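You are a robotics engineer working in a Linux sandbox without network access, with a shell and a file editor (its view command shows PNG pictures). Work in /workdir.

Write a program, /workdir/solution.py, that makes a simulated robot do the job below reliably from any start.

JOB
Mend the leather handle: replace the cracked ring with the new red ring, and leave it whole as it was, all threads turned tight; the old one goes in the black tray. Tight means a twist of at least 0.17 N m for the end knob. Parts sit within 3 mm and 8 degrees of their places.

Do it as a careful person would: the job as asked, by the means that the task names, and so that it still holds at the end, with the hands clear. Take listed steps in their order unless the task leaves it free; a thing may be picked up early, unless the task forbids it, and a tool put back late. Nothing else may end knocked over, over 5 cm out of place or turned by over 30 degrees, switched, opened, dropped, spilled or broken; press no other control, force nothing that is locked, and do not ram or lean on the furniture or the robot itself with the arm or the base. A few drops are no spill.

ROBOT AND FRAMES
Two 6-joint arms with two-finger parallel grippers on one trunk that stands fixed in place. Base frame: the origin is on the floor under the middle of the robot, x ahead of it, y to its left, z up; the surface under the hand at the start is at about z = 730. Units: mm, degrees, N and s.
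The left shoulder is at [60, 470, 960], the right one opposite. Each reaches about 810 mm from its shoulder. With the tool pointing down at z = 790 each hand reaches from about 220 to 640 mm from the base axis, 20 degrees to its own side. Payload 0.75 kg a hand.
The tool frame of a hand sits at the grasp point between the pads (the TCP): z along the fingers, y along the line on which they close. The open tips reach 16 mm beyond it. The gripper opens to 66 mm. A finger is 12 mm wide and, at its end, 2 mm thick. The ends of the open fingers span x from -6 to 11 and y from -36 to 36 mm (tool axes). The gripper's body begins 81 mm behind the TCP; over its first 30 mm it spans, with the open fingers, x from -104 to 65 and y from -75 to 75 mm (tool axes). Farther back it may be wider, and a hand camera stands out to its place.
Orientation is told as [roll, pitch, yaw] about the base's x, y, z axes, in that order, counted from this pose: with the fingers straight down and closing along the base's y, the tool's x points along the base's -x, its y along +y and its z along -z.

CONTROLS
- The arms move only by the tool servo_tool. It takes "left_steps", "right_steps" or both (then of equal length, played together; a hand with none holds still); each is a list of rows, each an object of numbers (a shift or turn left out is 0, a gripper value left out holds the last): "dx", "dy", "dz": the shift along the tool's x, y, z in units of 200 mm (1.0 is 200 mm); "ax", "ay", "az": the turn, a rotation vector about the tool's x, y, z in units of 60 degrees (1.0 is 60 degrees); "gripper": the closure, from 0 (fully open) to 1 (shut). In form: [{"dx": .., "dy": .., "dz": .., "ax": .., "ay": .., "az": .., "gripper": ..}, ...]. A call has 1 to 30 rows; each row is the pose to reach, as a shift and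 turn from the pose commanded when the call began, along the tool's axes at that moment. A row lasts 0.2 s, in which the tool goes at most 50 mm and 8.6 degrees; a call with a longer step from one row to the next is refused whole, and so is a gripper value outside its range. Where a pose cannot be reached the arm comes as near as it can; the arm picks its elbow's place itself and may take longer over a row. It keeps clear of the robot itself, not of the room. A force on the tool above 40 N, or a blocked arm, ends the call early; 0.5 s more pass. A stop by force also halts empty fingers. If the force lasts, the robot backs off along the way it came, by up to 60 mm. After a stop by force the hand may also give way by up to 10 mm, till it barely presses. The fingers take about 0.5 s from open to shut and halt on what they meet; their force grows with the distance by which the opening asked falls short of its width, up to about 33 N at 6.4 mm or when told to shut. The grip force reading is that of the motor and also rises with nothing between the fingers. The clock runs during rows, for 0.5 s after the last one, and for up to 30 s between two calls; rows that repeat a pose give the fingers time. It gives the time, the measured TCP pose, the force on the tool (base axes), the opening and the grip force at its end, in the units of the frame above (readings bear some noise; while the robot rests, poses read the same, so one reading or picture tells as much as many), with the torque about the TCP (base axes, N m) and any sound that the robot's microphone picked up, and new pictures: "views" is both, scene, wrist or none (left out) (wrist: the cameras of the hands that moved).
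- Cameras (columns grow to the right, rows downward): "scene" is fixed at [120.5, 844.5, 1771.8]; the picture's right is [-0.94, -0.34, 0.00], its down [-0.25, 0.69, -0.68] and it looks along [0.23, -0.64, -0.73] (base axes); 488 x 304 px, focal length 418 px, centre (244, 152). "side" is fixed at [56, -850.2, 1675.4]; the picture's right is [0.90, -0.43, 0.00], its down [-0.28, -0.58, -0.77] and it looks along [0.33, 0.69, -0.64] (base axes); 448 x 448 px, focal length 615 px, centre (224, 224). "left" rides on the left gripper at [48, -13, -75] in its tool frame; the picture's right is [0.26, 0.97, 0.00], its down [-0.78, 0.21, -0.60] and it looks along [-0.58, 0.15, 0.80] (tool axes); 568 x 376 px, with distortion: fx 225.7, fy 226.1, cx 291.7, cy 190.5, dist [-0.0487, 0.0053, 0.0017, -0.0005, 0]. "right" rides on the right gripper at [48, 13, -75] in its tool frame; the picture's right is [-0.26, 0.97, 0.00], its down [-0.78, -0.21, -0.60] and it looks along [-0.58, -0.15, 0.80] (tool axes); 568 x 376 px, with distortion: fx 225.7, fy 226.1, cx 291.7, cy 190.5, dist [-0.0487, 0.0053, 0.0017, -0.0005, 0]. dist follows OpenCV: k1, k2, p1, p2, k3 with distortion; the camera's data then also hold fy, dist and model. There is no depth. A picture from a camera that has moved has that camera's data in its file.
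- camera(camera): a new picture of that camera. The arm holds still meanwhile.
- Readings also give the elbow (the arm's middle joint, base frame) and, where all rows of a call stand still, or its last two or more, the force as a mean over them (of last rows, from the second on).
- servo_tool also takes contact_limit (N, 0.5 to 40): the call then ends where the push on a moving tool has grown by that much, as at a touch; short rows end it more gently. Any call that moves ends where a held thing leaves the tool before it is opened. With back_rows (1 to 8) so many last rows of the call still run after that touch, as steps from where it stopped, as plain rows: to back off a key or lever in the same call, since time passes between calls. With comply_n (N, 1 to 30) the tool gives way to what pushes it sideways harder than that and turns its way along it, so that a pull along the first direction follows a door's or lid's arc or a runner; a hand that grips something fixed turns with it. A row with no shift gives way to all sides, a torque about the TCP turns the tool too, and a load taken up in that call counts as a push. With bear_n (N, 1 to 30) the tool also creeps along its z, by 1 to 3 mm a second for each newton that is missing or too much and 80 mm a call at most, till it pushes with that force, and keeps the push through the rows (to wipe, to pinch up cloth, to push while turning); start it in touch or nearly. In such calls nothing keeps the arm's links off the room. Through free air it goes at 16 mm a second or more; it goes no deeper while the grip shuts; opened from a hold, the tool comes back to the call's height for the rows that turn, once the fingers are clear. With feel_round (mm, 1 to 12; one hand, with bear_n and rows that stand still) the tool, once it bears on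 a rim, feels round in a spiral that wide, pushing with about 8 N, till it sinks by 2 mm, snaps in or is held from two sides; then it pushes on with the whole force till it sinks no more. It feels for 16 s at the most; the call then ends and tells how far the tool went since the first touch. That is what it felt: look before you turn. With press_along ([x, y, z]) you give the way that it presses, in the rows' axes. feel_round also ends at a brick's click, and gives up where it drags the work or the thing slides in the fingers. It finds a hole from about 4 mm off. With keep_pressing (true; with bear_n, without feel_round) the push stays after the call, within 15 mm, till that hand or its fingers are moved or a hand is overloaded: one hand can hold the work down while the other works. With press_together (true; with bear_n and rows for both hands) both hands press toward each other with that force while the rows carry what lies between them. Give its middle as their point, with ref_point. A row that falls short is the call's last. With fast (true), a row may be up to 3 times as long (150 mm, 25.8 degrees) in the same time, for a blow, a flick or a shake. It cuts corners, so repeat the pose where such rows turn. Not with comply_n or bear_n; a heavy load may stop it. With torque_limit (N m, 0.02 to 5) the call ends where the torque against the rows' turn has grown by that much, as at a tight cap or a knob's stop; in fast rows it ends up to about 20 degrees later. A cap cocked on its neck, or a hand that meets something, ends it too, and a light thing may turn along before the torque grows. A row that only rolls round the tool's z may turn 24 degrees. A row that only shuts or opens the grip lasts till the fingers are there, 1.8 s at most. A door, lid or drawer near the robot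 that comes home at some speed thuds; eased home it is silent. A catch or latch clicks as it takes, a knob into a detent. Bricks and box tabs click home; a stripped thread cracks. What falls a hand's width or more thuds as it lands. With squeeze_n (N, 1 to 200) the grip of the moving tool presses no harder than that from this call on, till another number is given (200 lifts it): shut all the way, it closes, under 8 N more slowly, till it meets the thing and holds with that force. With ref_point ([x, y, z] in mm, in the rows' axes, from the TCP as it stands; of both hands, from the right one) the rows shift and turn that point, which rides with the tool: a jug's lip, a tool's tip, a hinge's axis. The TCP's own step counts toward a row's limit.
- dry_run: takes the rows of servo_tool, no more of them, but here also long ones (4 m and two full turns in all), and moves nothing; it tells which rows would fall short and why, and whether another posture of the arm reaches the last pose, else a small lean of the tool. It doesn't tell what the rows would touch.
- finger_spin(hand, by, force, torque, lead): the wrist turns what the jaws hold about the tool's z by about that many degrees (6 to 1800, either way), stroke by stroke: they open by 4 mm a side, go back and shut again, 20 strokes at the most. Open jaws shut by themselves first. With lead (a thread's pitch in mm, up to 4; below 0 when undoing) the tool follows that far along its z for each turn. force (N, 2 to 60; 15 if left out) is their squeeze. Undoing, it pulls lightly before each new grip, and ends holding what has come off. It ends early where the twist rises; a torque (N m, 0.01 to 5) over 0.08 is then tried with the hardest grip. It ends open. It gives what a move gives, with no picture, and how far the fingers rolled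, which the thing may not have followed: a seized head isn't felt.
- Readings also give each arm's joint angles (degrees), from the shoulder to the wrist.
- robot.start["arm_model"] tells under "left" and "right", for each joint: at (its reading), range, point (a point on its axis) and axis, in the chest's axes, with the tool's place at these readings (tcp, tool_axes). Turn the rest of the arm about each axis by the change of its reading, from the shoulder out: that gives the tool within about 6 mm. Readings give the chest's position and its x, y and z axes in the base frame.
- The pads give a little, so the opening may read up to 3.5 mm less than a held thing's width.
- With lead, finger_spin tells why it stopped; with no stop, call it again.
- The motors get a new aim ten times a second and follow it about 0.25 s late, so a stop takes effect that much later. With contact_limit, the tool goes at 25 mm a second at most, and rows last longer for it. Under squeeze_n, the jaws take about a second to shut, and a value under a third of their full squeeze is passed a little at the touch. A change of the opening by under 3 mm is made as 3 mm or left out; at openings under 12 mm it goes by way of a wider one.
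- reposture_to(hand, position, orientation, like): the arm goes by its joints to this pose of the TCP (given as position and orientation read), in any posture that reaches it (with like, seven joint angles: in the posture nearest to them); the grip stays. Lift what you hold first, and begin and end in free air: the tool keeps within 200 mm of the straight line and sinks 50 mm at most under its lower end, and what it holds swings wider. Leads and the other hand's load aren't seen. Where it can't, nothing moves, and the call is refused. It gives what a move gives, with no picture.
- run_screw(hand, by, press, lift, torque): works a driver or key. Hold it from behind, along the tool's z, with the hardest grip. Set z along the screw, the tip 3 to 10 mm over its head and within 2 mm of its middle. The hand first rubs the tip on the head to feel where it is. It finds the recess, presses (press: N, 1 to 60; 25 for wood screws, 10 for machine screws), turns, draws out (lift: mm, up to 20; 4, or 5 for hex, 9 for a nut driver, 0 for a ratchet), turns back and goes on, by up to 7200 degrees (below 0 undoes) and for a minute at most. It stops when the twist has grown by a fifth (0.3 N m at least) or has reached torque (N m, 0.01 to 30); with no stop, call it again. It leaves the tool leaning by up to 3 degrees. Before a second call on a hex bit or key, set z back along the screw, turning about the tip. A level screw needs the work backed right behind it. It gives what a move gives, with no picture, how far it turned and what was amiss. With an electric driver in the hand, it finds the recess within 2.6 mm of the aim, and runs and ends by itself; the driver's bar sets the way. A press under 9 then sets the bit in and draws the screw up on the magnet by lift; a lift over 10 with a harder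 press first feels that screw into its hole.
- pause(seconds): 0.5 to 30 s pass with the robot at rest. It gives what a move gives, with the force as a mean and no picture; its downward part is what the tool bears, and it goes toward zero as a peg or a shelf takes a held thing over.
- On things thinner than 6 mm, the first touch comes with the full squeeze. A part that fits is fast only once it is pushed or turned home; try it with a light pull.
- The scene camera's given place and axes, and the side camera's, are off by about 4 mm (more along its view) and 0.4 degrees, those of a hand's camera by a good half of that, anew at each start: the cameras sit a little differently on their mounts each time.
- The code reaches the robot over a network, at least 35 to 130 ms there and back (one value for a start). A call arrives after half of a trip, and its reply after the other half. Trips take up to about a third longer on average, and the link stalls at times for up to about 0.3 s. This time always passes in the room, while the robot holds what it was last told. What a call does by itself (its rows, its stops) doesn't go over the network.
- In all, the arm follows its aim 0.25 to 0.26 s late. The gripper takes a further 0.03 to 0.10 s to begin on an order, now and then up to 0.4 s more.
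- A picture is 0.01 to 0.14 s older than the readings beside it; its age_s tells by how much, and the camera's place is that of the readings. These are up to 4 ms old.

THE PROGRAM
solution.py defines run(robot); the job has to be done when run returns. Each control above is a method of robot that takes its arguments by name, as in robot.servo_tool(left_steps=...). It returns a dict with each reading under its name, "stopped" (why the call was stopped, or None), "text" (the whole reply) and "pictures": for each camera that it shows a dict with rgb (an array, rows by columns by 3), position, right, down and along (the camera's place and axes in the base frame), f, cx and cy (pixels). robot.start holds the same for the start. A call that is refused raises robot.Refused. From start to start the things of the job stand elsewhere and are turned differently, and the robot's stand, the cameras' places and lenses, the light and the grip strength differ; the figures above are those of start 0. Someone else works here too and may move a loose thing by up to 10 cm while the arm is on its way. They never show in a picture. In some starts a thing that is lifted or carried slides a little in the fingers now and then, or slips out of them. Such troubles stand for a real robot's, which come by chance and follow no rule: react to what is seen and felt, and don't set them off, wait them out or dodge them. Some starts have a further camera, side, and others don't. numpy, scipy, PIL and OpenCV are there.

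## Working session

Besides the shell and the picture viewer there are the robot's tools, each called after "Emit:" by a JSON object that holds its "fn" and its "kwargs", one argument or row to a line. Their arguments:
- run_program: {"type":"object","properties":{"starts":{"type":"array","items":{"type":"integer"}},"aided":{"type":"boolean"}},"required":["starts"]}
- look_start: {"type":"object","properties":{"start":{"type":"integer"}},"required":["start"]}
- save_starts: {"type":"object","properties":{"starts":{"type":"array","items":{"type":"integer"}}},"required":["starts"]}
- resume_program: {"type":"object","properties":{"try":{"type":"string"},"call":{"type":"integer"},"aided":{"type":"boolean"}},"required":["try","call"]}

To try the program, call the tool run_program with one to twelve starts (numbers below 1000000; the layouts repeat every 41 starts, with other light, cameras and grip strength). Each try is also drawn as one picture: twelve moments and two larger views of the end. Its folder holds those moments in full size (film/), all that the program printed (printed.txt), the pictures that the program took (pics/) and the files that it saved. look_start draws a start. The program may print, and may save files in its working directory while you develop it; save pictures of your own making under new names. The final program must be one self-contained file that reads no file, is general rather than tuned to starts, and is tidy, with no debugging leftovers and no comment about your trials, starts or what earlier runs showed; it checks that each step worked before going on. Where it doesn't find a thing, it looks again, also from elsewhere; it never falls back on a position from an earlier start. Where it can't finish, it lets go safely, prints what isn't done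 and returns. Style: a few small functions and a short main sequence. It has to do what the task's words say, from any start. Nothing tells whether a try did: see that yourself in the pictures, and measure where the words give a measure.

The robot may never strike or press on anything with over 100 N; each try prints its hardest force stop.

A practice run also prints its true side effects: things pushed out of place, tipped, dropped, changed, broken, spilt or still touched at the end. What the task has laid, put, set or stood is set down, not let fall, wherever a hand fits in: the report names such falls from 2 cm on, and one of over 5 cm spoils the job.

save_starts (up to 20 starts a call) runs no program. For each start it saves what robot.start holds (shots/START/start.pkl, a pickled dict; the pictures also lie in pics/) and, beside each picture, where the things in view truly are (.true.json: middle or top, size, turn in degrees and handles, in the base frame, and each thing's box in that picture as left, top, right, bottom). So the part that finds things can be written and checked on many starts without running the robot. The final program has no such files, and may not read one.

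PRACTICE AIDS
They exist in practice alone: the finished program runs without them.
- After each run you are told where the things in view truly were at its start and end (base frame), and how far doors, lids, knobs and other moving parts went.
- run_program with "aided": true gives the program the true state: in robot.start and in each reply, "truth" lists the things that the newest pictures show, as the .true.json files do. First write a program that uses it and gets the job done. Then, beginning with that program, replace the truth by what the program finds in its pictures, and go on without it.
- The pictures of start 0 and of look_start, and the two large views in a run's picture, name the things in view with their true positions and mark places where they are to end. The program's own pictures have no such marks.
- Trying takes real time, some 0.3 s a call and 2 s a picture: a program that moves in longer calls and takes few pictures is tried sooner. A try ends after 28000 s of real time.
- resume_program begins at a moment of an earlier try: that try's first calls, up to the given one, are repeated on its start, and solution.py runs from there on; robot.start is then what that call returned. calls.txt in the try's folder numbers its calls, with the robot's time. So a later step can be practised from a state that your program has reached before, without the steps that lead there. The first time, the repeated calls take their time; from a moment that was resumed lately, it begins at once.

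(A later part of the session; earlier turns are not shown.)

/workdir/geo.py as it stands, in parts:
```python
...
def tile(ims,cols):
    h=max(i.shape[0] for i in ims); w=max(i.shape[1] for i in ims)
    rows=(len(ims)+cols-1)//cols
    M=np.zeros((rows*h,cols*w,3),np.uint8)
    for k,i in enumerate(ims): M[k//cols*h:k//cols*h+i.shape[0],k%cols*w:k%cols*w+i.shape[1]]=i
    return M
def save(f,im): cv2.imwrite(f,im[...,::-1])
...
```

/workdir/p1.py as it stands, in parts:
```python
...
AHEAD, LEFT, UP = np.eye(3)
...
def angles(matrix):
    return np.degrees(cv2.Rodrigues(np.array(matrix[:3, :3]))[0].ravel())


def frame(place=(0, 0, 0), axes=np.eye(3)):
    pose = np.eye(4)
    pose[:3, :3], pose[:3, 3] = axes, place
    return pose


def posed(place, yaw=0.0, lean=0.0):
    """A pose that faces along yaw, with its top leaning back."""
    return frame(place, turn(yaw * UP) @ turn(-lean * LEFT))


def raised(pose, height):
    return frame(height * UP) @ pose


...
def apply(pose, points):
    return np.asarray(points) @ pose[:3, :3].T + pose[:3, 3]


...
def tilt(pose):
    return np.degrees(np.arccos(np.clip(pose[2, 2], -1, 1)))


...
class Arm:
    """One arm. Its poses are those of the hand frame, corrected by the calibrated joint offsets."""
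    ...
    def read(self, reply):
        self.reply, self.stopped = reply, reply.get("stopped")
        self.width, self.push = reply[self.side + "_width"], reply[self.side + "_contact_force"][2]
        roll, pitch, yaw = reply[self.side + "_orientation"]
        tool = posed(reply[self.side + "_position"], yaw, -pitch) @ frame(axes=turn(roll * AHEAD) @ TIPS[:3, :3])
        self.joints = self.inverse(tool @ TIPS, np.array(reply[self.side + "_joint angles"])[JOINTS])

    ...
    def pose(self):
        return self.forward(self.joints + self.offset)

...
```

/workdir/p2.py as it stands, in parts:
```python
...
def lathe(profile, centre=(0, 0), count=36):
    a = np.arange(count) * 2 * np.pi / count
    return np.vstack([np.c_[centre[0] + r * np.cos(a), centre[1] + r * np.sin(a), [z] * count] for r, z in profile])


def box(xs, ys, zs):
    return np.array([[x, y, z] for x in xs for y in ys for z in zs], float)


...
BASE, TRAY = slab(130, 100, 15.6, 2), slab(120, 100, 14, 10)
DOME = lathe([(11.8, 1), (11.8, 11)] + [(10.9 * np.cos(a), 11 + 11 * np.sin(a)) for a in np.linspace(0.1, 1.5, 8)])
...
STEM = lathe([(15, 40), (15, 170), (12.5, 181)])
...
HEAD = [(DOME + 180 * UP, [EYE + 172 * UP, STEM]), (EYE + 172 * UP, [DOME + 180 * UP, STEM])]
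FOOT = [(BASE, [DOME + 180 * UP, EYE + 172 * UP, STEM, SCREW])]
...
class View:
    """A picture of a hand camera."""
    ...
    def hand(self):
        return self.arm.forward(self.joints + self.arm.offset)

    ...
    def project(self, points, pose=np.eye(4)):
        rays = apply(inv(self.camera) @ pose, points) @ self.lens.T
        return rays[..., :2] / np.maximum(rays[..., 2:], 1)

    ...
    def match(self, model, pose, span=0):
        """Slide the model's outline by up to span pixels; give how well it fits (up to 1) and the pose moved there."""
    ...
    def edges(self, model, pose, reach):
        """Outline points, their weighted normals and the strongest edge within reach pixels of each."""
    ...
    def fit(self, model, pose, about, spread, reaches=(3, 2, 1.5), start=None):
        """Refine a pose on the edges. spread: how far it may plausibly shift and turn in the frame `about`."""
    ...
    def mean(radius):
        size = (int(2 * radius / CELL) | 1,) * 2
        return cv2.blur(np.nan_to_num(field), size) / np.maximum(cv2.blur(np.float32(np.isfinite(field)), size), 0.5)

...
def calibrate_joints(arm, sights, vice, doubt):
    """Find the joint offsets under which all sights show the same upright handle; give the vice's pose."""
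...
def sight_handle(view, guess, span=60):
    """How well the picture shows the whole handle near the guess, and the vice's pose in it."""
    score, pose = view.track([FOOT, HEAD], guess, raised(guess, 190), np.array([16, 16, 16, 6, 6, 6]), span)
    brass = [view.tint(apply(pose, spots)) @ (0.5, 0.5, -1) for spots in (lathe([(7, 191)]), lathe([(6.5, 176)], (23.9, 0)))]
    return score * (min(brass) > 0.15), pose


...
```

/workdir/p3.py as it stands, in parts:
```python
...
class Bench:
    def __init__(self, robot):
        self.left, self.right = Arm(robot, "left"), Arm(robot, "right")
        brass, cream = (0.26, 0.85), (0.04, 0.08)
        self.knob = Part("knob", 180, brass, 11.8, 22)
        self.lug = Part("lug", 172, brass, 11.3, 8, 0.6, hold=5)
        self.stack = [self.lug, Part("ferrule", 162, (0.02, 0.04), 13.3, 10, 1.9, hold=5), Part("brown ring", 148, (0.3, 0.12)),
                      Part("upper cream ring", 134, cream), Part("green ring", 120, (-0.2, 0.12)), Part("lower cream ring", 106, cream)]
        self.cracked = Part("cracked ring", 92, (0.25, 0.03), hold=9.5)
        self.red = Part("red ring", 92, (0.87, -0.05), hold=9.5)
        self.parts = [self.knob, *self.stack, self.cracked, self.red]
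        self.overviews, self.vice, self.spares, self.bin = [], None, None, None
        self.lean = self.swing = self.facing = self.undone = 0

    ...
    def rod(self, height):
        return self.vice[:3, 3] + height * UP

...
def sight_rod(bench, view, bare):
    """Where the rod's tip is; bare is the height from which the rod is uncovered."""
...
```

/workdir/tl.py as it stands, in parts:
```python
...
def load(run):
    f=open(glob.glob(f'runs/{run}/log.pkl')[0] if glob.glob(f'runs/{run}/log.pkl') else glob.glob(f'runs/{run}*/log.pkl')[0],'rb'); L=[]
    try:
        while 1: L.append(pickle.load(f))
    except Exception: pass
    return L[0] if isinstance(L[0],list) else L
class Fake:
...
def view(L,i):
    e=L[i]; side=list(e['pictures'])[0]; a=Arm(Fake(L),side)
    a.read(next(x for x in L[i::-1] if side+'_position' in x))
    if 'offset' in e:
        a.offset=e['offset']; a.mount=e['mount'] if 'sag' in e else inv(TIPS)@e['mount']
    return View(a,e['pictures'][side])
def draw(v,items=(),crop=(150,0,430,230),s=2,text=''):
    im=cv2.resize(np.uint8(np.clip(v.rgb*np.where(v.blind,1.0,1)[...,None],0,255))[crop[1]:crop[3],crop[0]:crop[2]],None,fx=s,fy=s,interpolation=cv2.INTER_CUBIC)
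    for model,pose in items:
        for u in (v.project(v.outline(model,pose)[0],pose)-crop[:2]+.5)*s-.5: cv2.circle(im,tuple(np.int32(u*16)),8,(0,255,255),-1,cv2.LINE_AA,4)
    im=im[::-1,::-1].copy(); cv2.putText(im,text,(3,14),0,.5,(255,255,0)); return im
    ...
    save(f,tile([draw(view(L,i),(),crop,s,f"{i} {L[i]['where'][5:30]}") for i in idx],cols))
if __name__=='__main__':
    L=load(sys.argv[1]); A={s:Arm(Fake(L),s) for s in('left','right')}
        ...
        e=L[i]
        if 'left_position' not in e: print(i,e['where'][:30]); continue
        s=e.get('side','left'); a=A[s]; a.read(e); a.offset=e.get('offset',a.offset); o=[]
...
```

```bash
cd /workdir && cat > t6.py <<'EOF'
from tl import *
import tl; tl.note=print
ims=[]
for run,idx in (('012_start1',(31,33,35)),('012_start7',(30,32,34)),('012_start0',(30,32,34)),('012_start4',(39,41,43))):
    L=load(run)
    for i in idx:
        v=view(L,i); vice=L[i]['vice']
        s,p=sight_handle(v,v.match(FOOT,vice,40)[1],20)
        ims.append(draw(v,[(FOOT+HEAD,p)],(130,0,450,200),1.5,f'{i} {s:.2f} {v.hand[:3,3].round()} {tilt(v.hand):.0f}'))
save('v/a.png',tile(ims,3))
EOF
rm -f v/a.png; python3 t6.py
```

```text
(no output)
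```

View /workdir/v/a.png

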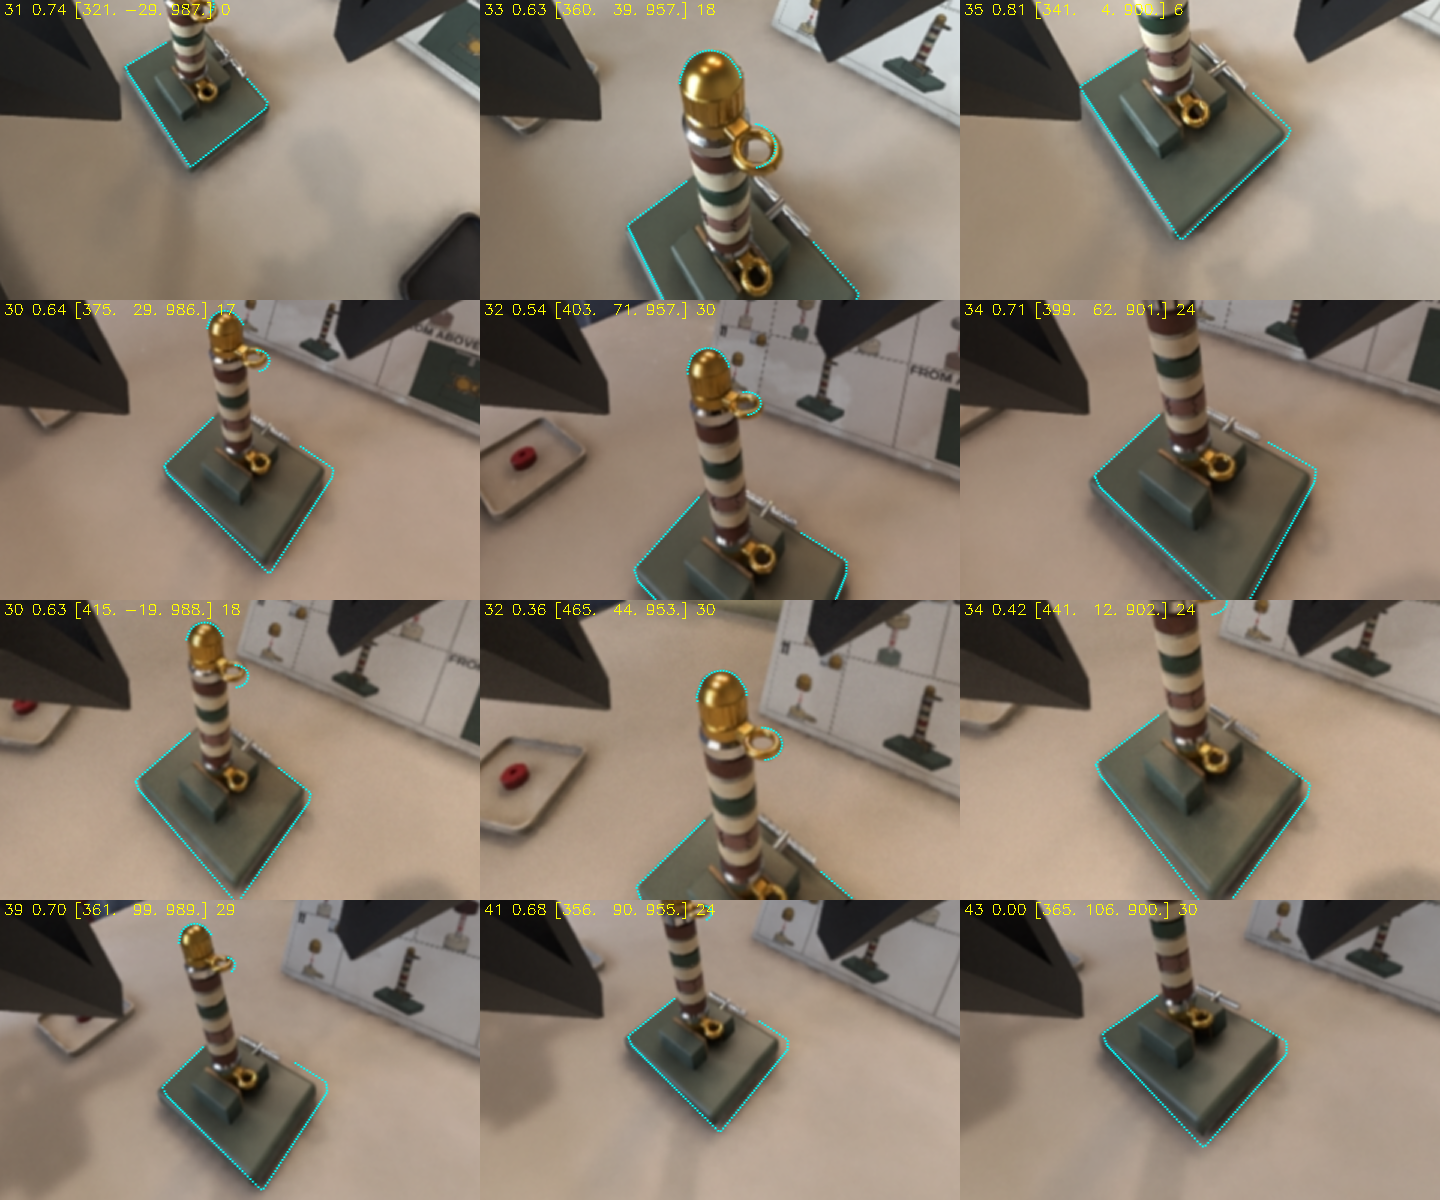

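```bash
cd /workdir && cat > t7.py <<'EOF'
from tl import *
import tl; tl.note=lambda *a:None
covers=FOOT[0][1]
FOOT2=[(BASE,covers),(box((-64.4,64.4),(-49.4,49.4),[15]),covers)]
HEAD2=HEAD+[(lathe([(4.6,176)],(23.9,0)),[DOME+180*UP,STEM])]
def cal_px(arm,sights,vice,doubt,w=0.15):
    def placed(x): return vice @ posed((x[6], x[7], 0), x[8])
    def misfit(x):
        arm.offset, misses = x[:6], [x / np.array([1.5] * 6 + [doubt, doubt, doubt / 3])]
        for view,points,normals,found in sights:
            misses.append(w*((view.project(points,placed(x))-found)*normals).sum(1))
        return np.concatenate(misses)
    x = least_squares(misfit, np.zeros(9) + 0.01, diff_step=1e-2).x
    arm.offset = x[:6]
    return placed(x)
def redo(L,mode):
    A={s:Arm(Fake(L),s) for s in('left','right')}; S={s:[] for s in A}; vice=None; sc=[]; ims=[]
    def V(i):
        e=L[i]; a=A[e['side']]; a.read(next(x for x in L[i::-1] if 'left_position' in x)); a.mount=e['mount']; return View(a,e['pictures'][a.side])
    for i,e in enumerate(L):
        if e['where'].startswith('look<face_handle<calibrate'):
            a=A[e['side']]
            if vice is None: vice=e['vice']; a.offset=e['offset']
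            v=V(i); s,p=sight_handle(v,v.match(tl.FOOT,vice,40)[1],20); sc.append(round(s,2)); ims.append(draw(v,[(tl.FOOT+tl.HEAD,p)],(130,0,450,200),1.5,f'{i} {s:.2f}'))
            if s>(.45 if mode==0 else .3):
                d=30 if a.side=='left' else .02
                if mode<2: S[a.side].append((v,inv(v.camera)@p)); vice=calibrate_joints(a,S[a.side],vice,d)
                else: S[a.side].append((v,*v.edges(tl.FOOT+tl.HEAD,p,1.5))); vice=cal_px(a,S[a.side],vice,d)
    print(' mode',mode,sc,vice[:2,3],A['left'].offset,A['right'].offset)
    b=Bench(Fake(L)); b.vice=vice; dz=[];rod=[];ring=[]
    for i,e in enumerate(L):
        if e['where'].startswith('send<grip<set_down') and e['side']=='left':
            a=A['left']; a.read(L[i-1]); dz.append((a.pose@e['part']['held'])[2,3]-730)
        if e['where'].startswith('look<thread') and L[i-1]['where'].startswith('send<play<settle<travel'):
            rod.append(sight_rod(b,V(i),e['part']['seat'])-b.rod(191))
        if e['where'].startswith('look<sight_part') and e['part']['name']=='cracked ring' and len(ring)<4:
            v0=view(L,i); v=V(i); T=things(e).get('cracked ring')
            if T:
                g=frame(np.array(T['centre'])-7*UP); s,p=v.match(b.cracked.model,g,50)
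                p=v.fit(b.cracked.model,p,raised(p,7),np.array([20,20,20,.3,.3,1]),(4,3,2,1.5)); ring.append((e['side'][0],(p-g)[:3,3].round(1).tolist()))
    print('    dz',np.array(dz[:9]),'rod',np.mean(rod,0)[:2] if rod else '',ring)
    return ims
def things(r): return {x['name']: x for x in r.get('truth', []) if 'centre' in x}
if __name__=='__main__':
  F0,H0=FOOT,HEAD; all=[]
  for run in ('012_start1','012_start7','012_start0','012_start4'):
    L=load(run); print(run,things(L[0])['cracked ring']['centre'])
    for mode in (0,1,2):
        tl.FOOT,tl.HEAD=(F0,H0) if mode==0 else (FOOT2,HEAD2)
        ims=redo(L,mode)
    all+=ims[-3:]
  save('v/a.png',tile(all,3))
EOF
rm -f v/a.png; python3 t7.py
```

```text
012_start1 [373.0, 63.0, 829.0]
 mode 0 [np.float64(0.78), np.float64(0.84), np.float64(0.84), np.float64(0.79), np.float64(0.81), np.float64(0.81), np.float64(0.74), np.float64(0.63), np.float64(0.81)] [375.9  64.4] [ 0.   0.9 -1.5 -0.5  0.7 -1.1] [ 0.3  2.3 -4.5 -1.8  4.4 -0.7]Traceback (most recent call last):
  File "/workdir/t7.py", line 50, in <module>
    ims=redo(L,mode)
  File "/workdir/t7.py", line 40, in redo
    p=v.fit(b.cracked.model,p,raised(p,7),np.array([20,20,20,.3,.3,1]),(4,3,2,1.5)); ring.append((e['side'][0],(p-g)[:3,3].round(1).tolist()))
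  File "<string>", line 401, in fit
  File "<string>", line 378, in edges
  File "<string>", line 356, in outline
  File "<string>", line 329, in sample
cv2.error: OpenCV(4.12.0) /io/opencv/modules/imgproc/src/imgwarp.cpp:1713: error: (-215:Assertion failed) dst.cols < SHRT_MAX && dst.rows < SHRT_MAX && src.cols < SHRT_MAX && src.rows < SHRT_MAX in function 'remap'
```

View /workdir/v/a.png

```text
The path /workdir/v/a.png does not exist. Please provide a valid path.
```

```bash
cd /workdir && python3 - <<'EOF'
s=open('p2.py').read()
s=s.replace("return rays[..., :2] / np.maximum(rays[..., 2:], 1)","return np.clip(rays[..., :2] / np.maximum(rays[..., 2:], 1), -2000, 2000)")
open('p2.py','w').write(s)
s=open('t7.py').read()
s=s.replace("sc.append(round(s,2))","sc.append(round(float(s),2))").replace("            if T:\n","            if T and norm(v.hand[:3,3]-T['centre'])<90:\n")
open('t7.py','w').write(s)
EOF
rm -f v/a.png; python3 t7.py
```

```text
012_start1 [373.0, 63.0, 829.0]
 mode 0 [0.78, 0.84, 0.84, 0.79, 0.81, 0.81, 0.74, 0.63, 0.81] [375.9  64.4] [ 0.   0.9 -1.5 -0.5  0.7 -1.1] [ 0.3  2.3 -4.5 -1.8  4.4 -0.7]
    dz [ 2.7  0.7  0.7  1.   0.3  1.1  0.9  0.7 -0.1] rod [-0.3  1. ] [('r', [11.5, 4.8, 6.5]), ('r', [10.0, 4.9, 1.7]), ('r', [10.8, 4.5, 4.0]), ('r', [8.5, 5.9, 7.0])]
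 mode 1 [0.77, 0.83, 0.82, 0.82, 0.77, 0.71, 0.82, 0.62, 0.8] [374.8  62.9] [-0.   1.2 -2.  -0.2  1.1 -2.1] [ 0.5  2.  -3.9 -2.1  4.1  0.3]
    dz [2.8 0.8 0.8 1.1 0.4 1.2 1.  0.7 0.1] rod [0.6 2. ] [('r', [8.7, 3.3, 6.0]), ('r', [7.5, 3.6, 1.5]), ('r', [8.1, 3.6, 4.0]), ('r', [5.7, 5.1, 6.1])]
 mode 2 [0.77, 0.83, 0.82, 0.83, 0.77, 0.7, 0.82, 0.63, 0.8] [375.3  65.6] [-0.   0.3 -0.6 -0.5  0.2 -1.3] [ 0.6  0.6 -1.1 -2.2  1.4 -0.6]
    dz [4.3 2.2 2.5 2.7 1.9 2.7 2.5 2.4 1.7] rod [-0.   0.8] [('r', [0.5, 0.9, 4.0]), ('r', [-0.2, 0.8, -0.8]), ('r', [-0.2, 0.5, 3.6]), ('r', [1.6, 0.9, 4.7])]
012_start7 [442.0, 122.0, 829.0]
 mode 0 [0.76, 0.69, 0.77, 0.86, 0.81, 0.81, 0.64, 0.54, 0.71] [435.8 121.4] [-0.   0.4 -0.4  0.3  1.6 -0.1] [ 0.4 -0.5  0.6  1.  -1.  -1.7]
    dz [-0.8 -0.6 -0.9 -0.5 -1.5 -0.6 -1.3  0.5] rod  [('l', [-6.1, -1.9, 0.5]), ('r', [-3.0, -2.7, 1.8]), ('r', [-1.9, -4.2, 0.5]), ('r', [-1.8, -3.0, 0.8])]
 mode 1 [0.77, 0.69, 0.79, 0.82, 0.79, 0.74, 0.0, 0.54, 0.57] [436.3 121.7] [ 0.   0.6 -0.6  0.1  1.6  0. ] [ 0.1  3.3 -6.9  1.6  4.5 -3. ]
    dz [-1.7 -1.4 -1.8 -1.5 -2.4 -1.4 -2.3 -0.5] rod  [('l', [-5.5, -2.3, -0.4]), ('r', [0.2, 6.4, 0.3]), ('r', [1.5, 12.8, -3.2]), ('r', [-0.4, 16.0, -0.2])]
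 mode 2 [0.77, 0.69, 0.79, 0.82, 0.79, 0.74, 0.49, 0.53, 0.0] [435.3 122.1] [ 0.  -0.1  0.4  0.2  1.1 -0.2] [ 0.2 -0.1  0.2  1.4 -1.1 -2.6]
    dz [ 0.1  0.2  0.   0.4 -0.6  0.2 -0.4  1.3] rod  [('l', [-6.6, 0.7, 1.1]), ('r', [-1.0, -2.0, 0.4]), ('r', [0.8, -4.0, -0.9]), ('r', [1.0, -2.7, -0.5])]
012_start0 [485.0, 67.0, 829.0]
 mode 0 [0.82, 0.61, 0.58, 0.47, 0.81, 0.79, 0.63, 0.36, 0.42] [484.8  67.3] [ 0.   0.  -0.1  0.4 -0.3  1.6] [ 1.3  4.  -4.4 -3.4 -1.3  4.2]
    dz [0.9 1.1 1.1 1.3 0.7 0.9 0.2 0.1] rod  [('l', [-1.4, 2.6, 1.2]), ('r', [11.0, 5.5, -10.7]), ('r', [-4.5, -7.8, -3.2]), ('r', [-10.4, -11.6, 1.3])]
 mode 1 [0.82, 0.61, 0.58, 0.48, 0.76, 0.72, 0.0, 0.37, 0.67] [485.1  67.4] [ 0.   0.4 -0.6  0.3  0.1  1.8] [ 2.5  0.8 -0.6 -5.6 -1.7  6.8]
    dz [ 0.1  0.3  0.4  0.6 -0.1  0.5 -0.5 -0.6] rod  [('l', [-0.2, 1.6, 0.6]), ('r', [-2.4, 1.9, 2.4]), ('r', [-2.9, 1.5, 1.6]), ('r', [-2.8, 1.5, 1.5])]
 mode 2 [0.82, 0.61, 0.58, 0.48, 0.76, 0.72, 0.0, 0.37, 0.67] [486.   66.9] [ 0.   0.2 -0.5  0.3 -0.1  2.1] [ 1.7  0.2 -0.1 -3.8 -1.6  3.5]
    dz [1.  1.3 1.1 1.4 0.9 1.1 0.3 0.3] rod  [('l', [0.0, 1.1, 1.5]), ('r', [1.9, -4.6, 3.2]), ('r', [1.8, -4.6, 2.9]), ('r', [1.9, -4.6, 2.7])]
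012_start4 [427.0, 228.0, 829.0]
 mode 0 [0.85, 0.8, 0.82, 0.89, 0.85, 0.82, 0.7, 0.68, 0.0] [426.2 222. ] [-0.   0.6 -0.8  1.5  0.2  0.6] [-2.3  3.1 -4.3  4.6  2.4 -1.5]
    dz [-1.2 -0.5 -1.  -1.1 -0.9 -0.5 -1.  -0.8 -1.2] rod  [('l', [-4.6, -10.2, -0.0]), ('r', [9.6, 0.8, -9.8]), ('r', [9.3, -1.5, -10.8]), ('l', [-4.7, -7.0, 1.9])]
 mode 1 [0.84, 0.79, 0.84, 0.88, 0.81, 0.74, 0.55, 0.54, 0.64] [427.9 221.3] [ 0.   1.2 -1.5  1.5  0.5  0.9] [-1.  -3.6  4.6  1.7  0.8  1.2]
    dz [-3.1 -2.3 -2.9 -3.1 -2.5 -2.4 -2.4 -2.9 -3.5] rod  [('l', [-3.3, -11.4, -2.0]), ('r', [-11.4, -14.6, 11.7]), ('r', [-10.1, -12.0, 12.1]), ('l', [-3.4, -8.1, -0.3])]
 mode 2 [0.84, 0.79, 0.84, 0.88, 0.81, 0.74, 0.58, 0.54, 0.58] [424.6 223. ] [ 0.   0.   0.   1.5 -0.2  0.4] [-1.1 -2.1  2.7  2.3  1.1  0.9]
    dz [0.3 0.8 0.4 0.4 0.3 0.9 0.  0.8 0.4] rod  [('l', [-5.5, -9.2, 1.4]), ('r', [-9.2, -9.9, 6.6]), ('r', [-8.0, -8.2, 6.6]), ('l', [-5.7, -5.9, 3.4])]
```

View /workdir/v/a.png

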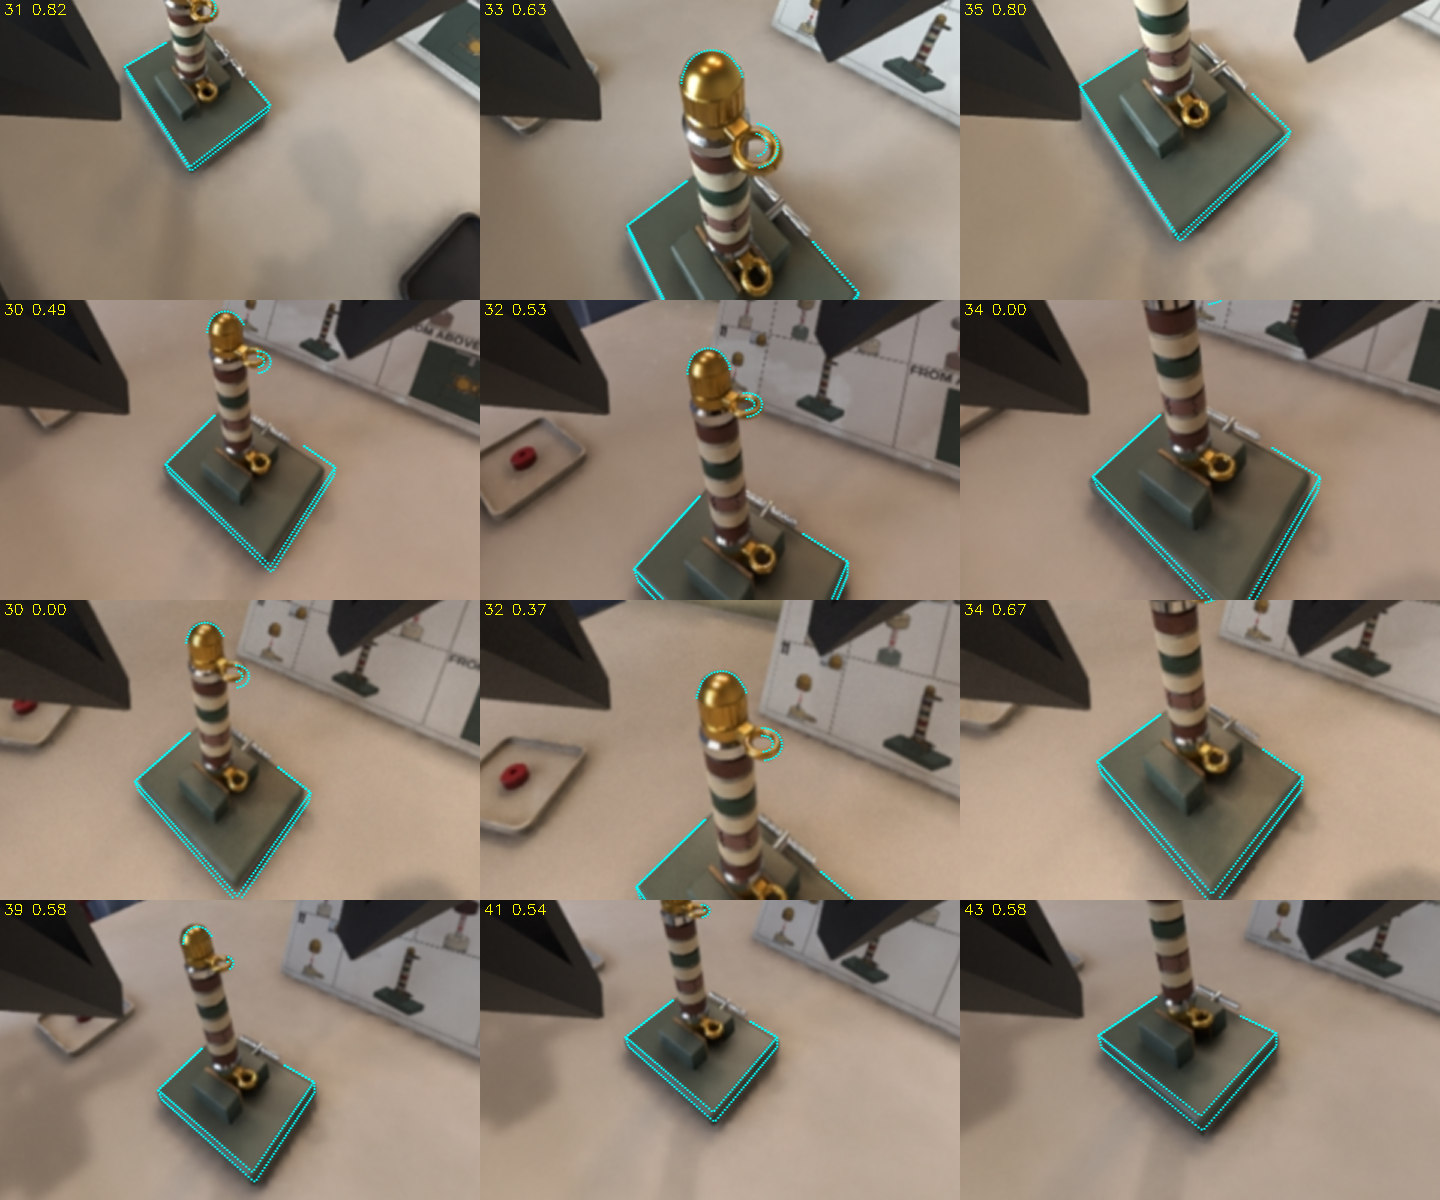

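```bash
cd /workdir && cat > t8.py <<'EOF'
from t7 import *
import t7
F0,H0=FOOT,HEAD
for run in ('012_start1','012_start7','012_start0','012_start4'):
    L=load(run); print(run,things(L[0])['cracked ring']['centre'],[ (i,things(e)['strap lug']['yaw']) for i,e in enumerate(L[:230]) if 'strap lug' in things(e) and 'lug_yaw' in e['where'] or i==0 and 'strap lug' in things(e)])
    for F,H,w in ((F0,H0,.15),(F0,HEAD2,.15),(F0,H0*3,.1)):
        tl.FOOT,tl.HEAD=F,H; t7.cal_px.__defaults__=(w,)
        redo(L,2)
EOF
python3 t8.py
```

```text
012_start1 [373.0, 63.0, 829.0] [(0, -96.0), (104, -97.0), (105, -97.0), (106, -97.0)]
 mode 2 [0.78, 0.84, 0.84, 0.79, 0.81, 0.81, 0.71, 0.63, 0.81] [374.9  65.8] [-0.   0.1 -0.4 -0.5  0.2 -1.3] [ 0.6  0.6 -1.  -2.1  1.4 -0.5]
    dz [4.9 2.8 3.2 3.3 2.5 3.3 3.1 3.  2.4] rod [-0.1  0.9] [('r', [0.4, 1.1, 4.0]), ('r', [-0.4, 1.1, -0.7]), ('r', [-0.4, 0.8, 3.5]), ('r', [1.5, 1.1, 4.8])]
 mode 2 [0.75, 0.82, 0.83, 0.8, 0.78, 0.72, 0.71, 0.62, 0.81] [375.7  65.3] [ 0.   0.3 -0.7 -0.6  0.3 -1. ] [ 0.5  0.7 -1.2 -2.1  1.6 -0.6]
    dz [4.5 2.4 2.8 2.9 2.1 2.9 2.7 2.6 2. ] rod [-0.4  0.9] [('r', [1.1, 1.0, 4.1]), ('r', [0.3, 1.1, -0.4]), ('r', [0.3, 0.7, 3.6]), ('r', [2.2, 0.9, 4.9])]
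 mode 2 [0.78, 0.84, 0.83, 0.81, 0.8, 0.8, 0.71, 0.61, 0.82] [376.5  65.2] [ 0.   0.1 -0.5 -0.7  0.  -0.8] [ 0.4  0.7 -1.  -2.1  1.2 -0.4]
    dz [4.9 2.7 3.2 3.2 2.5 3.2 3.1 3.  2.3] rod [-0.6  1.1] [('r', [1.2, 0.6, 3.6]), ('r', [0.3, 0.8, -1.2]), ('r', [0.2, 0.4, 3.1]), ('r', [2.7, 0.1, 4.1])]
012_start7 [442.0, 122.0, 829.0] [(0, -85.0), (103, -86.0), (104, -86.0)]
 mode 2 [0.76, 0.68, 0.77, 0.86, 0.81, 0.81, 0.64, 0.59, 0.65] [435.2 122.2] [-0.  -0.2  0.5  0.2  1.  -0.2] [ 0.6 -1.1  1.4  1.  -1.1 -2. ]
    dz [ 0.5  0.6  0.4  0.9 -0.2  0.5  0.   1.7] rod  [('l', [-6.9, 1.3, 1.5]), ('r', [-5.1, -3.8, 4.0]), ('r', [-4.0, -5.7, 2.7]), ('r', [-3.9, -4.4, 2.9])]
 mode 2 [0.74, 0.68, 0.79, 0.86, 0.78, 0.76, 0.58, 0.54, 0.7] [435.2 122.5] [-0.  -0.3  0.6  0.2  1.  -0.2] [ 0.6 -1.   1.1  0.9 -1.  -1.9]
    dz [ 0.7  0.8  0.6  1.  -0.1  0.7  0.2  1.8] rod  [('l', [-7.0, 1.5, 1.6]), ('r', [-5.0, -3.1, 3.8]), ('r', [-4.1, -4.8, 2.4]), ('r', [-4.0, -3.5, 2.7])]
 mode 2 [0.76, 0.69, 0.77, 0.85, 0.81, 0.78, 0.74, 0.59, 0.75] [435.9 122. ] [-0.  -0.2  0.5  0.1  1.  -0.2] [ 0.7 -0.5  0.5  0.4 -0.8 -1.3]
    dz [ 0.5  0.6  0.4  0.8 -0.3  0.5 -0.   1.6] rod  [('l', [-6.4, 1.1, 1.5]), ('r', [-3.9, -2.4, 2.6]), ('r', [-3.8, -3.2, 1.2]), ('r', [-3.8, -2.1, 1.4])]
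012_start0 [485.0, 67.0, 829.0] [(0, -98.0), (216, -101.0), (217, -101.0), (218, -101.0)]
 mode 2 [0.82, 0.61, 0.58, 0.47, 0.81, 0.79, 0.63, 0.38, 0.0] [486.3  66.7] [-0.   0.1 -0.4  0.3 -0.2  2. ] [ 1.6  1.4 -1.6 -3.8 -1.5  3.3]
    dz [1.2 1.5 1.3 1.7 1.2 1.2 0.5 0.5] rod  [('l', [-0.2, 1.3, 1.6]), ('r', [5.3, -0.5, -0.3]), ('r', [4.9, -1.2, -1.2]), ('r', [5.0, -1.1, -1.3])]
 mode 2 [0.82, 0.61, 0.58, 0.47, 0.81, 0.73, 0.0, 0.36, 0.0] [486.2  66.9] [-0.   0.1 -0.4  0.3 -0.2  2. ] [ 1.   0.8 -0.9 -1.5 -1.2 -0.3]
    dz [1.2 1.6 1.4 1.7 1.2 1.3 0.6 0.6] rod  [('l', [-0.2, 1.3, 1.7]), ('r', [6.7, -7.0, 0.1]), ('r', [7.0, -7.2, -0.3]), ('r', [7.1, -7.2, -0.5])]
 mode 2 [0.8, 0.61, 0.58, 0.47, 0.77, 0.72, 0.64, 0.35, 0.56] [486.7  66.6] [-0.   0.2 -0.5  0.3 -0.2  1.9] [ 1.5  1.3 -1.4 -3.6 -1.5  3.2]
    dz [1.1 1.4 1.2 1.6 1.1 1.1 0.4 0.4] rod  [('l', [0.1, 0.9, 1.6]), ('r', [5.3, -1.1, -0.0]), ('r', [5.0, -1.8, -0.8]), ('r', [5.2, -1.8, -0.9])]
012_start4 [427.0, 228.0, 829.0] [(0, -84.0), (117, -85.0), (118, -85.0)]
 mode 2 [0.85, 0.8, 0.82, 0.89, 0.85, 0.82, 0.31, 0.68, 0.61] [424.3 223.1] [-0.  -0.1  0.2  1.5 -0.2  0.3] [-1.1 -0.3  0.3  2.9  1.5  0.9]
    dz [0.9 1.3 1.  1.  0.7 1.4 0.4 1.4 1.1] rod  [('l', [-5.8, -8.8, 2.0]), ('r', [-6.7, -3.3, 1.4]), ('r', [-5.8, -2.8, 0.8]), ('l', [-6.0, -5.6, 4.1])]
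 mode 2 [0.82, 0.8, 0.81, 0.89, 0.86, 0.77, 0.24, 0.66, 0.6] [424.1 223.3] [-0.  -0.2  0.2  1.5 -0.2  0.4] [-0.9 -0.5  0.6  2.7  1.3  1.1]
    dz [1.  1.5 1.1 1.1 0.8 1.6 0.5 1.6 1.3] rod  [('l', [-5.8, -8.7, 2.2]), ('r', [-8.0, -3.0, 1.6]), ('r', [-7.1, -2.4, 1.0]), ('l', [-6.1, -5.5, 4.2])]
 mode 2 [0.85, 0.8, 0.83, 0.89, 0.85, 0.79, 0.69, 0.7, 0.71] [425.1 223. ] [-0.  -0.  -0.   1.5 -0.2  0.4] [-1.1 -0.6  0.9  2.5  1.2  1.1]
    dz [0.6 1.1 0.7 0.7 0.5 1.2 0.2 1.2 0.8] rod  [('l', [-5.2, -9.2, 1.9]), ('r', [-6.6, -4.4, 2.2]), ('r', [-5.7, -3.7, 1.6]), ('l', [-5.4, -5.9, 3.8])]
```

```bash
cd /workdir && cat > t8.py <<'EOF'
from t7 import *
import t7
F0,H0=FOOT,HEAD
def cj(arm, sights, vice, doubt):
    def placed(x):
        return vice @ posed((x[6], x[7], 0), x[8])
    def misfit(x):
        arm.offset, misses = x[:6], [x / np.array([1.5] * 6 + [doubt, doubt, doubt / 3])]
        for view, seen in sights:
            miss = raised(inv(placed(x)), -190) @ view.camera @ seen @ frame(190 * UP)
            misses.append(np.r_[miss[:3, 3], 2 * angles(miss)] / (norm(apply(seen, 190 * UP)) / 200) ** 2/(N if arm.side=='right' else NL))
        return np.concatenate(misses)
    x = least_squares(misfit, np.zeros(9) + 0.01, diff_step=1e-2).x
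    arm.offset = x[:6]
    return placed(x)
t7.calibrate_joints=cj
for run in ('012_start1','012_start7','012_start0','012_start4'):
    L=load(run); print(run)
    for F,H,N,NL in ((F0,H0,5,1),(F0,H0*2,5,2),(F0,H0*2,10,1)):
        tl.FOOT,tl.HEAD=F,H
        redo(L,1)
EOF
python3 t8.py
```

```text
012_start1
 mode 1 [0.78, 0.84, 0.84, 0.79, 0.81, 0.81, 0.74, 0.54, 0.81] [375.9  64.4] [ 0.   0.9 -1.5 -0.5  0.7 -1.1] [ 0.1  0.7 -1.5 -1.4  1.7 -0.6]
    dz [ 2.7  0.7  0.7  1.   0.3  1.1  0.9  0.7 -0.1] rod [-0.3  1. ] [('r', [2.8, 2.1, 4.7]), ('r', [1.3, 2.4, -0.0]), ('r', [1.5, 1.5, 4.1]), ('r', [4.6, 1.1, 6.3])]
 mode 1 [0.78, 0.84, 0.84, 0.81, 0.81, 0.81, 0.68, 0.62, 0.81] [375.4  65.3] [ 0.   0.7 -1.1 -0.5  0.5 -0.8] [ 0.2  0.9 -1.5 -1.5  1.5 -0.7]
    dz [3.1 1.1 1.1 1.4 0.7 1.6 1.3 1.1 0.4] rod [-0.3  0.7] [('r', [2.8, 2.4, 3.9]), ('r', [1.4, 2.7, -1.2]), ('r', [1.4, 1.9, 3.2]), ('r', [4.3, 1.8, 5.0])]
 mode 1 [0.78, 0.84, 0.84, 0.81, 0.81, 0.81, 0.71, 0.63, 0.82] [376.1  64.2] [-0.   0.9 -1.5 -0.5  0.6 -1.1] [ 0.   0.3 -0.3 -1.   0.6 -0.5]
    dz [ 2.7  0.7  0.7  1.   0.3  1.2  0.9  0.7 -0. ] rod [-0.4  1.1] [('r', [-0.9, 1.4, 3.3]), ('r', [-2.6, 2.0, -1.2]), ('r', [-2.7, 0.8, 3.1]), ('r', [2.8, -0.4, 5.1])]
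012_start7
 mode 1 [0.76, 0.69, 0.77, 0.86, 0.81, 0.81, 0.64, 0.58, 0.7] [435.8 121.4] [-0.   0.4 -0.4  0.3  1.6 -0.1] [ 0.7 -0.3 -0.   0.4 -0.3 -1. ]
    dz [-0.8 -0.6 -0.9 -0.5 -1.5 -0.6 -1.3  0.5] rod  [('l', [-6.1, -1.9, 0.5]), ('r', [-4.3, -2.1, 2.1]), ('r', [-4.3, -2.1, 0.5]), ('r', [-4.5, -0.8, 0.9])]
 mode 1 [0.76, 0.69, 0.79, 0.86, 0.81, 0.8, 0.76, 0.58, 0.73] [436.  121.7] [-0.   0.4 -0.4  0.2  1.6 -0. ] [ 0.7 -0.4 -0.1  0.5 -0.1 -1. ]
    dz [-1.  -0.8 -1.  -0.7 -1.6 -0.8 -1.5  0.3] rod  [('l', [-5.9, -1.7, 0.3]), ('r', [-4.6, -2.3, 3.0]), ('r', [-4.6, -2.0, 1.3]), ('r', [-4.9, -0.6, 1.9])]
 mode 1 [0.76, 0.69, 0.79, 0.86, 0.81, 0.8, 0.7, 0.61, 0.72] [436.5 121.2] [-0.   0.6 -0.7  0.2  1.7 -0. ] [ 0.7 -0.2 -0.2  0.3 -0.1 -0.3]
    dz [-1.2 -1.  -1.3 -0.9 -1.9 -1.  -1.7  0.1] rod  [('l', [-5.4, -2.8, 0.2]), ('r', [-4.6, -1.9, 2.4]), ('r', [-4.7, -1.6, 0.8]), ('r', [-4.9, -0.2, 1.2])]
012_start0
 mode 1 [0.82, 0.61, 0.58, 0.47, 0.81, 0.79, 0.63, 0.36, 0.37] [484.8  67.3] [ 0.   0.  -0.1  0.4 -0.3  1.6] [ 1.   2.7 -3.3 -1.9 -0.9  2.5]
    dz [0.9 1.1 1.1 1.3 0.7 0.9 0.2 0.1] rod  [('l', [-1.4, 2.6, 1.2]), ('r', [10.4, 0.8, -5.1]), ('r', [10.5, -0.9, -6.0]), ('r', [10.8, -0.8, -6.2])]
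 mode 1 [0.82, 0.6, 0.58, 0.48, 0.8, 0.75, 0.0, 0.36, 0.38] [484.4  67.9] [ 0.  -0.   0.   0.3 -0.3  1.7] [ 1.   2.5 -3.3 -1.4 -0.8  2.1]
    dz [ 0.6  0.9  0.8  1.1  0.5  0.7 -0.  -0.1] rod  [('l', [-1.6, 3.1, 1.0]), ('r', [9.8, 0.2, -4.5]), ('r', [10.2, -1.4, -5.2]), ('r', [10.5, -1.3, -5.4])]
 mode 1 [0.82, 0.6, 0.58, 0.47, 0.8, 0.76, 0.63, 0.36, 0.0] [484.5  68. ] [ 0.  -0.   0.1  0.3 -0.3  1.8] [ 0.3  0.9 -0.8 -0.3 -1.4  0.6]
    dz [ 0.7  1.   0.9  1.1  0.5  0.7  0.  -0. ] rod  [('l', [-1.6, 3.1, 1.0]), ('r', [9.0, -10.1, -3.4]), ('r', [9.9, -11.0, -3.3]), ('r', [10.2, -11.0, -3.4])]
012_start4
 mode 1 [0.85, 0.8, 0.82, 0.89, 0.85, 0.82, 0.7, 0.67, 0.0] [426.2 222. ] [-0.   0.6 -0.8  1.5  0.2  0.6] [-0.8  1.1 -0.2  0.9 -0.3  0.3]
    dz [-1.2 -0.5 -1.  -1.1 -0.9 -0.5 -1.  -0.8 -1.2] rod  [('l', [-4.6, -10.2, -0.0]), ('r', [-5.0, 1.9, -5.9]), ('r', [-5.4, 1.3, -7.4]), ('l', [-4.7, -7.0, 1.9])]
 mode 1 [0.85, 0.8, 0.83, 0.9, 0.85, 0.8, 0.69, 0.69, 0.0] [425.4 222.4] [-0.   0.4 -0.5  1.5  0.2  0.5] [-0.7  1.  -0.2  0.9 -0.3  0.4]
    dz [-0.9 -0.3 -0.8 -0.9 -0.7 -0.2 -0.8 -0.5 -0.9] rod  [('l', [-5.0, -9.6, 0.2]), ('r', [-5.7, 2.1, -5.6]), ('r', [-6.0, 1.5, -7.1]), ('l', [-5.2, -6.4, 2.1])]
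 mode 1 [0.85, 0.8, 0.83, 0.9, 0.85, 0.8, 0.69, 0.65, 0.61] [426.6 221.6] [-0.   0.7 -0.9  1.5  0.3  0.6] [-0.8  0.7 -0.1  0.5 -0.1  0.3]
    dz [-1.5 -0.9 -1.4 -1.5 -1.2 -0.8 -1.3 -1.2 -1.6] rod  [('l', [-4.3, -10.5, -0.4]), ('r', [-4.0, 1.2, -2.8]), ('r', [-4.4, 0.9, -4.3]), ('l', [-4.4, -7.4, 1.5])]
```

```bash
cd /workdir && cat > t8.py <<'EOF'
from t7 import *
import t7
F0,H0=FOOT,HEAD
MARKS=np.vstack([box((-50,50),(-40,40),[15]),190*UP,190*UP,190*UP])
def cj(arm, sights, vice, doubt):
    def placed(x):
        return vice @ posed((x[6], x[7], 0), x[8])
    def bearings(pose):
        p=apply(pose,MARKS); d=norm(p,axis=1)[:,None]
        return np.c_[p*A,B+0*d]/d
    def misfit(x):
        arm.offset, misses = x[:6], [x / np.array([1.5] * 6 + [doubt, doubt, doubt / 3])]
        for view, seen in sights:
            misses.append((bearings(inv(view.camera)@placed(x))-bearings(seen)).ravel())
        return np.concatenate(misses)
    x = least_squares(misfit, np.zeros(9) + 0.01, diff_step=1e-2,loss=LOSS).x
    arm.offset = x[:6]
    return placed(x)
t7.calibrate_joints=cj
for run in ('012_start1','012_start7','012_start0','012_start4'):
    L=load(run); print(run)
    for F,H,A,B,LOSS in ((F0,H0*2,100,8000,'linear'),(F0,H0*2,100,15000,'soft_l1'),(F0,H0*2,60,15000,'cauchy')):
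        tl.FOOT,tl.HEAD=F,H
        redo(L,1)
EOF
python3 t8.py | cut -c1-220
```

```text
012_start1
 mode 1 [0.78, 0.84, 0.84, 0.81, 0.81, 0.81, 0.71, 0.62, 0.82] [375.6  64.7] [ 0.   0.8 -1.4 -0.5  0.6 -0.8] [ 0.5  1.2 -2.3 -2.2  2.5 -0.2]
    dz [3.1 1.1 1.1 1.4 0.7 1.5 1.3 1.1 0.4] rod [-0.4  0.8] [('r', [4.5, 1.8, 4.7]), ('r', [3.6, 1.9, -0.1]), ('r', [3.8, 1.7, 3.5]), ('r', [4.0, 2.4, 5.1])]
 mode 1 [0.78, 0.84, 0.84, 0.81, 0.81, 0.8, 0.74, 0.62, 0.81] [373.9  65.8] [-0.   0.6 -1.  -0.3  0.7 -1.4] [ 0.7  1.2 -2.4 -2.2  2.7 -0.1]
    dz [3.2 1.2 1.2 1.5 0.8 1.6 1.4 1.2 0.5] rod [0.2 0.8] [('r', [4.6, 2.5, 5.1]), ('r', [3.6, 2.7, 1.0]), ('r', [3.9, 2.5, 4.0]), ('r', [3.2, 3.9, 5.9])]
 mode 1 [0.78, 0.84, 0.84, 0.81, 0.81, 0.81, 0.72, 0.62, 0.81] [374.6  65.7] [ 0.   0.5 -0.8 -0.5  0.3 -0.6] [ 0.6  0.2 -0.6 -2.3  1.2 -0.2]
    dz [3.3 1.3 1.3 1.6 0.9 1.7 1.5 1.3 0.6] rod [-0.2  0.5] [('r', [-1.6, 0.2, 4.2]), ('r', [-2.2, 0.1, -0.4]), ('r', [-2.2, -0.1, 4.2]), ('r', [-0.1, 0.2, 5.4])]
012_start7
 mode 1 [0.76, 0.69, 0.79, 0.86, 0.81, 0.8, 0.76, 0.6, 0.69] [435.5 122.2] [-0.   0.1  0.   0.2  1.3 -0.2] [ 0.7 -0.8  0.8  0.5 -0.9 -1.3]
    dz [-0.6 -0.3 -0.6 -0.2 -1.2 -0.4 -1.1  0.7] rod  [('l', [-6.4, -0.2, 0.6]), ('r', [-4.9, -2.9, 3.2]), ('r', [-4.7, -4.0, 1.9]), ('r', [-4.6, -2.8, 2.0])]
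 mode 1 [0.76, 0.7, 0.79, 0.86, 0.81, 0.8, 0.76, 0.57, 0.7] [435.4 122.1] [-0.   0.3 -0.2  0.2  1.5 -0.2] [ 0.7 -0.5  0.4  0.5 -0.7 -1.2]
    dz [-0.8 -0.6 -0.8 -0.5 -1.5 -0.6 -1.3  0.5] rod  [('l', [-6.4, -0.9, 0.4]), ('r', [-4.7, -2.2, 2.7]), ('r', [-4.5, -2.9, 1.3]), ('r', [-4.5, -1.6, 1.5])]
 mode 1 [0.76, 0.7, 0.79, 0.86, 0.81, 0.8, 0.75, 0.58, 0.72] [435.1 122.4] [-0.   0.3 -0.2  0.2  1.6 -0.1] [ 0.8 -0.3 -0.1  0.4 -0.3 -0.9]
    dz [-0.8 -0.5 -0.8 -0.4 -1.4 -0.6 -1.3  0.5] rod  [('l', [-6.7, -0.9, 0.3]), ('r', [-5.2, -1.3, 2.5]), ('r', [-5.1, -1.2, 0.9]), ('r', [-5.3, 0.1, 1.3])]
012_start0
 mode 1 [0.82, 0.6, 0.58, 0.48, 0.8, 0.75, 0.62, 0.37, 0.0] [485.3  68. ] [ 0.   0.2 -0.4  0.3 -0.   2. ] [ 1.9  1.7 -1.9 -4.3 -1.4  4.3]
    dz [0.6 0.9 0.8 1.1 0.5 0.9 0.  0. ] rod  [('l', [-0.5, 2.3, 1.2]), ('r', [3.6, 2.2, -0.8]), ('r', [3.1, 1.3, -1.7]), ('r', [3.2, 1.3, -1.9])]
 mode 1 [0.82, 0.6, 0.58, 0.48, 0.81, 0.75, 0.63, 0.36, 0.57] [484.6  67.6] [ 0.   0.3 -0.5  0.4  0.1  1.9] [ 2.3  1.3 -1.3 -4.8 -1.6  5.5]
    dz [ 0.5  0.6  0.7  0.9  0.2  0.8 -0.2 -0.3] rod  [('l', [-0.6, 2.2, 0.9]), ('r', [0.3, 2.8, 0.4]), ('r', [-0.2, 2.1, -0.4]), ('r', [-0.1, 2.1, -0.5])]
 mode 1 [0.82, 0.61, 0.58, 0.48, 0.8, 0.75, 0.0, 0.36, 0.61] [483.7  67.1] [ 0.   0.2 -0.4  0.5  0.1  1.7] [ 1.1  1.4 -1.8 -1.9 -0.6  0.7]
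    dz [ 0.6  0.6  0.9  0.8  0.1  0.7 -0.3 -0.4] rod  [('l', [-1.2, 2.5, 0.8]), ('r', [7.4, -4.7, -1.3]), ('r', [7.6, -5.1, -1.9]), ('r', [7.8, -5.1, -2.1])]
012_start4
 mode 1 [0.85, 0.8, 0.83, 0.9, 0.85, 0.8, 0.69, 0.68, 0.61] [424.9 222.9] [-0.   0.2 -0.3  1.5  0.   0.4] [-1.5  1.2 -2.3  3.4  2.7  0.1]
    dz [-0.4  0.2 -0.3 -0.3 -0.3  0.2 -0.5  0.1 -0.4] rod  [('l', [-5.2, -9.1, 0.8]), ('r', [0.7, -0.8, -1.7]), ('r', [1.3, -1.0, -2.7]), ('l', [-5.5, -6.0, 2.7])]
 mode 1 [0.85, 0.8, 0.83, 0.9, 0.85, 0.8, 0.69, 0.69, 0.63] [425.  222.7] [-0.   0.4 -0.4  1.5  0.1  0.3] [-1.6  2.9 -5.4  3.6  4.6  0. ]
    dz [-0.8 -0.2 -0.6 -0.7 -0.6 -0.1 -0.7 -0.3 -0.8] rod  [('l', [-5.2, -9.3, 0.4]), ('r', [5.9, 3.1, -4.0]), ('r', [6.0, 2.3, -5.4]), ('l', [-5.4, -6.1, 2.3])]
 mode 1 [0.85, 0.8, 0.83, 0.9, 0.85, 0.8, 0.7, 0.68, 0.62] [424.4 222.9] [-0.   0.3 -0.3  1.5  0.1  0.2] [-1.6  3.8 -7.2  3.6  5.8  0.1]
    dz [-0.6 -0.  -0.5 -0.6 -0.5  0.  -0.6 -0.2 -0.6] rod  [('l', [-5.4, -8.8, 0.5]), ('r', [7.8, 5.6, -4.4]), ('r', [7.7, 4.6, -6.0]), ('l', [-5.7, -5.8, 2.4])]
```

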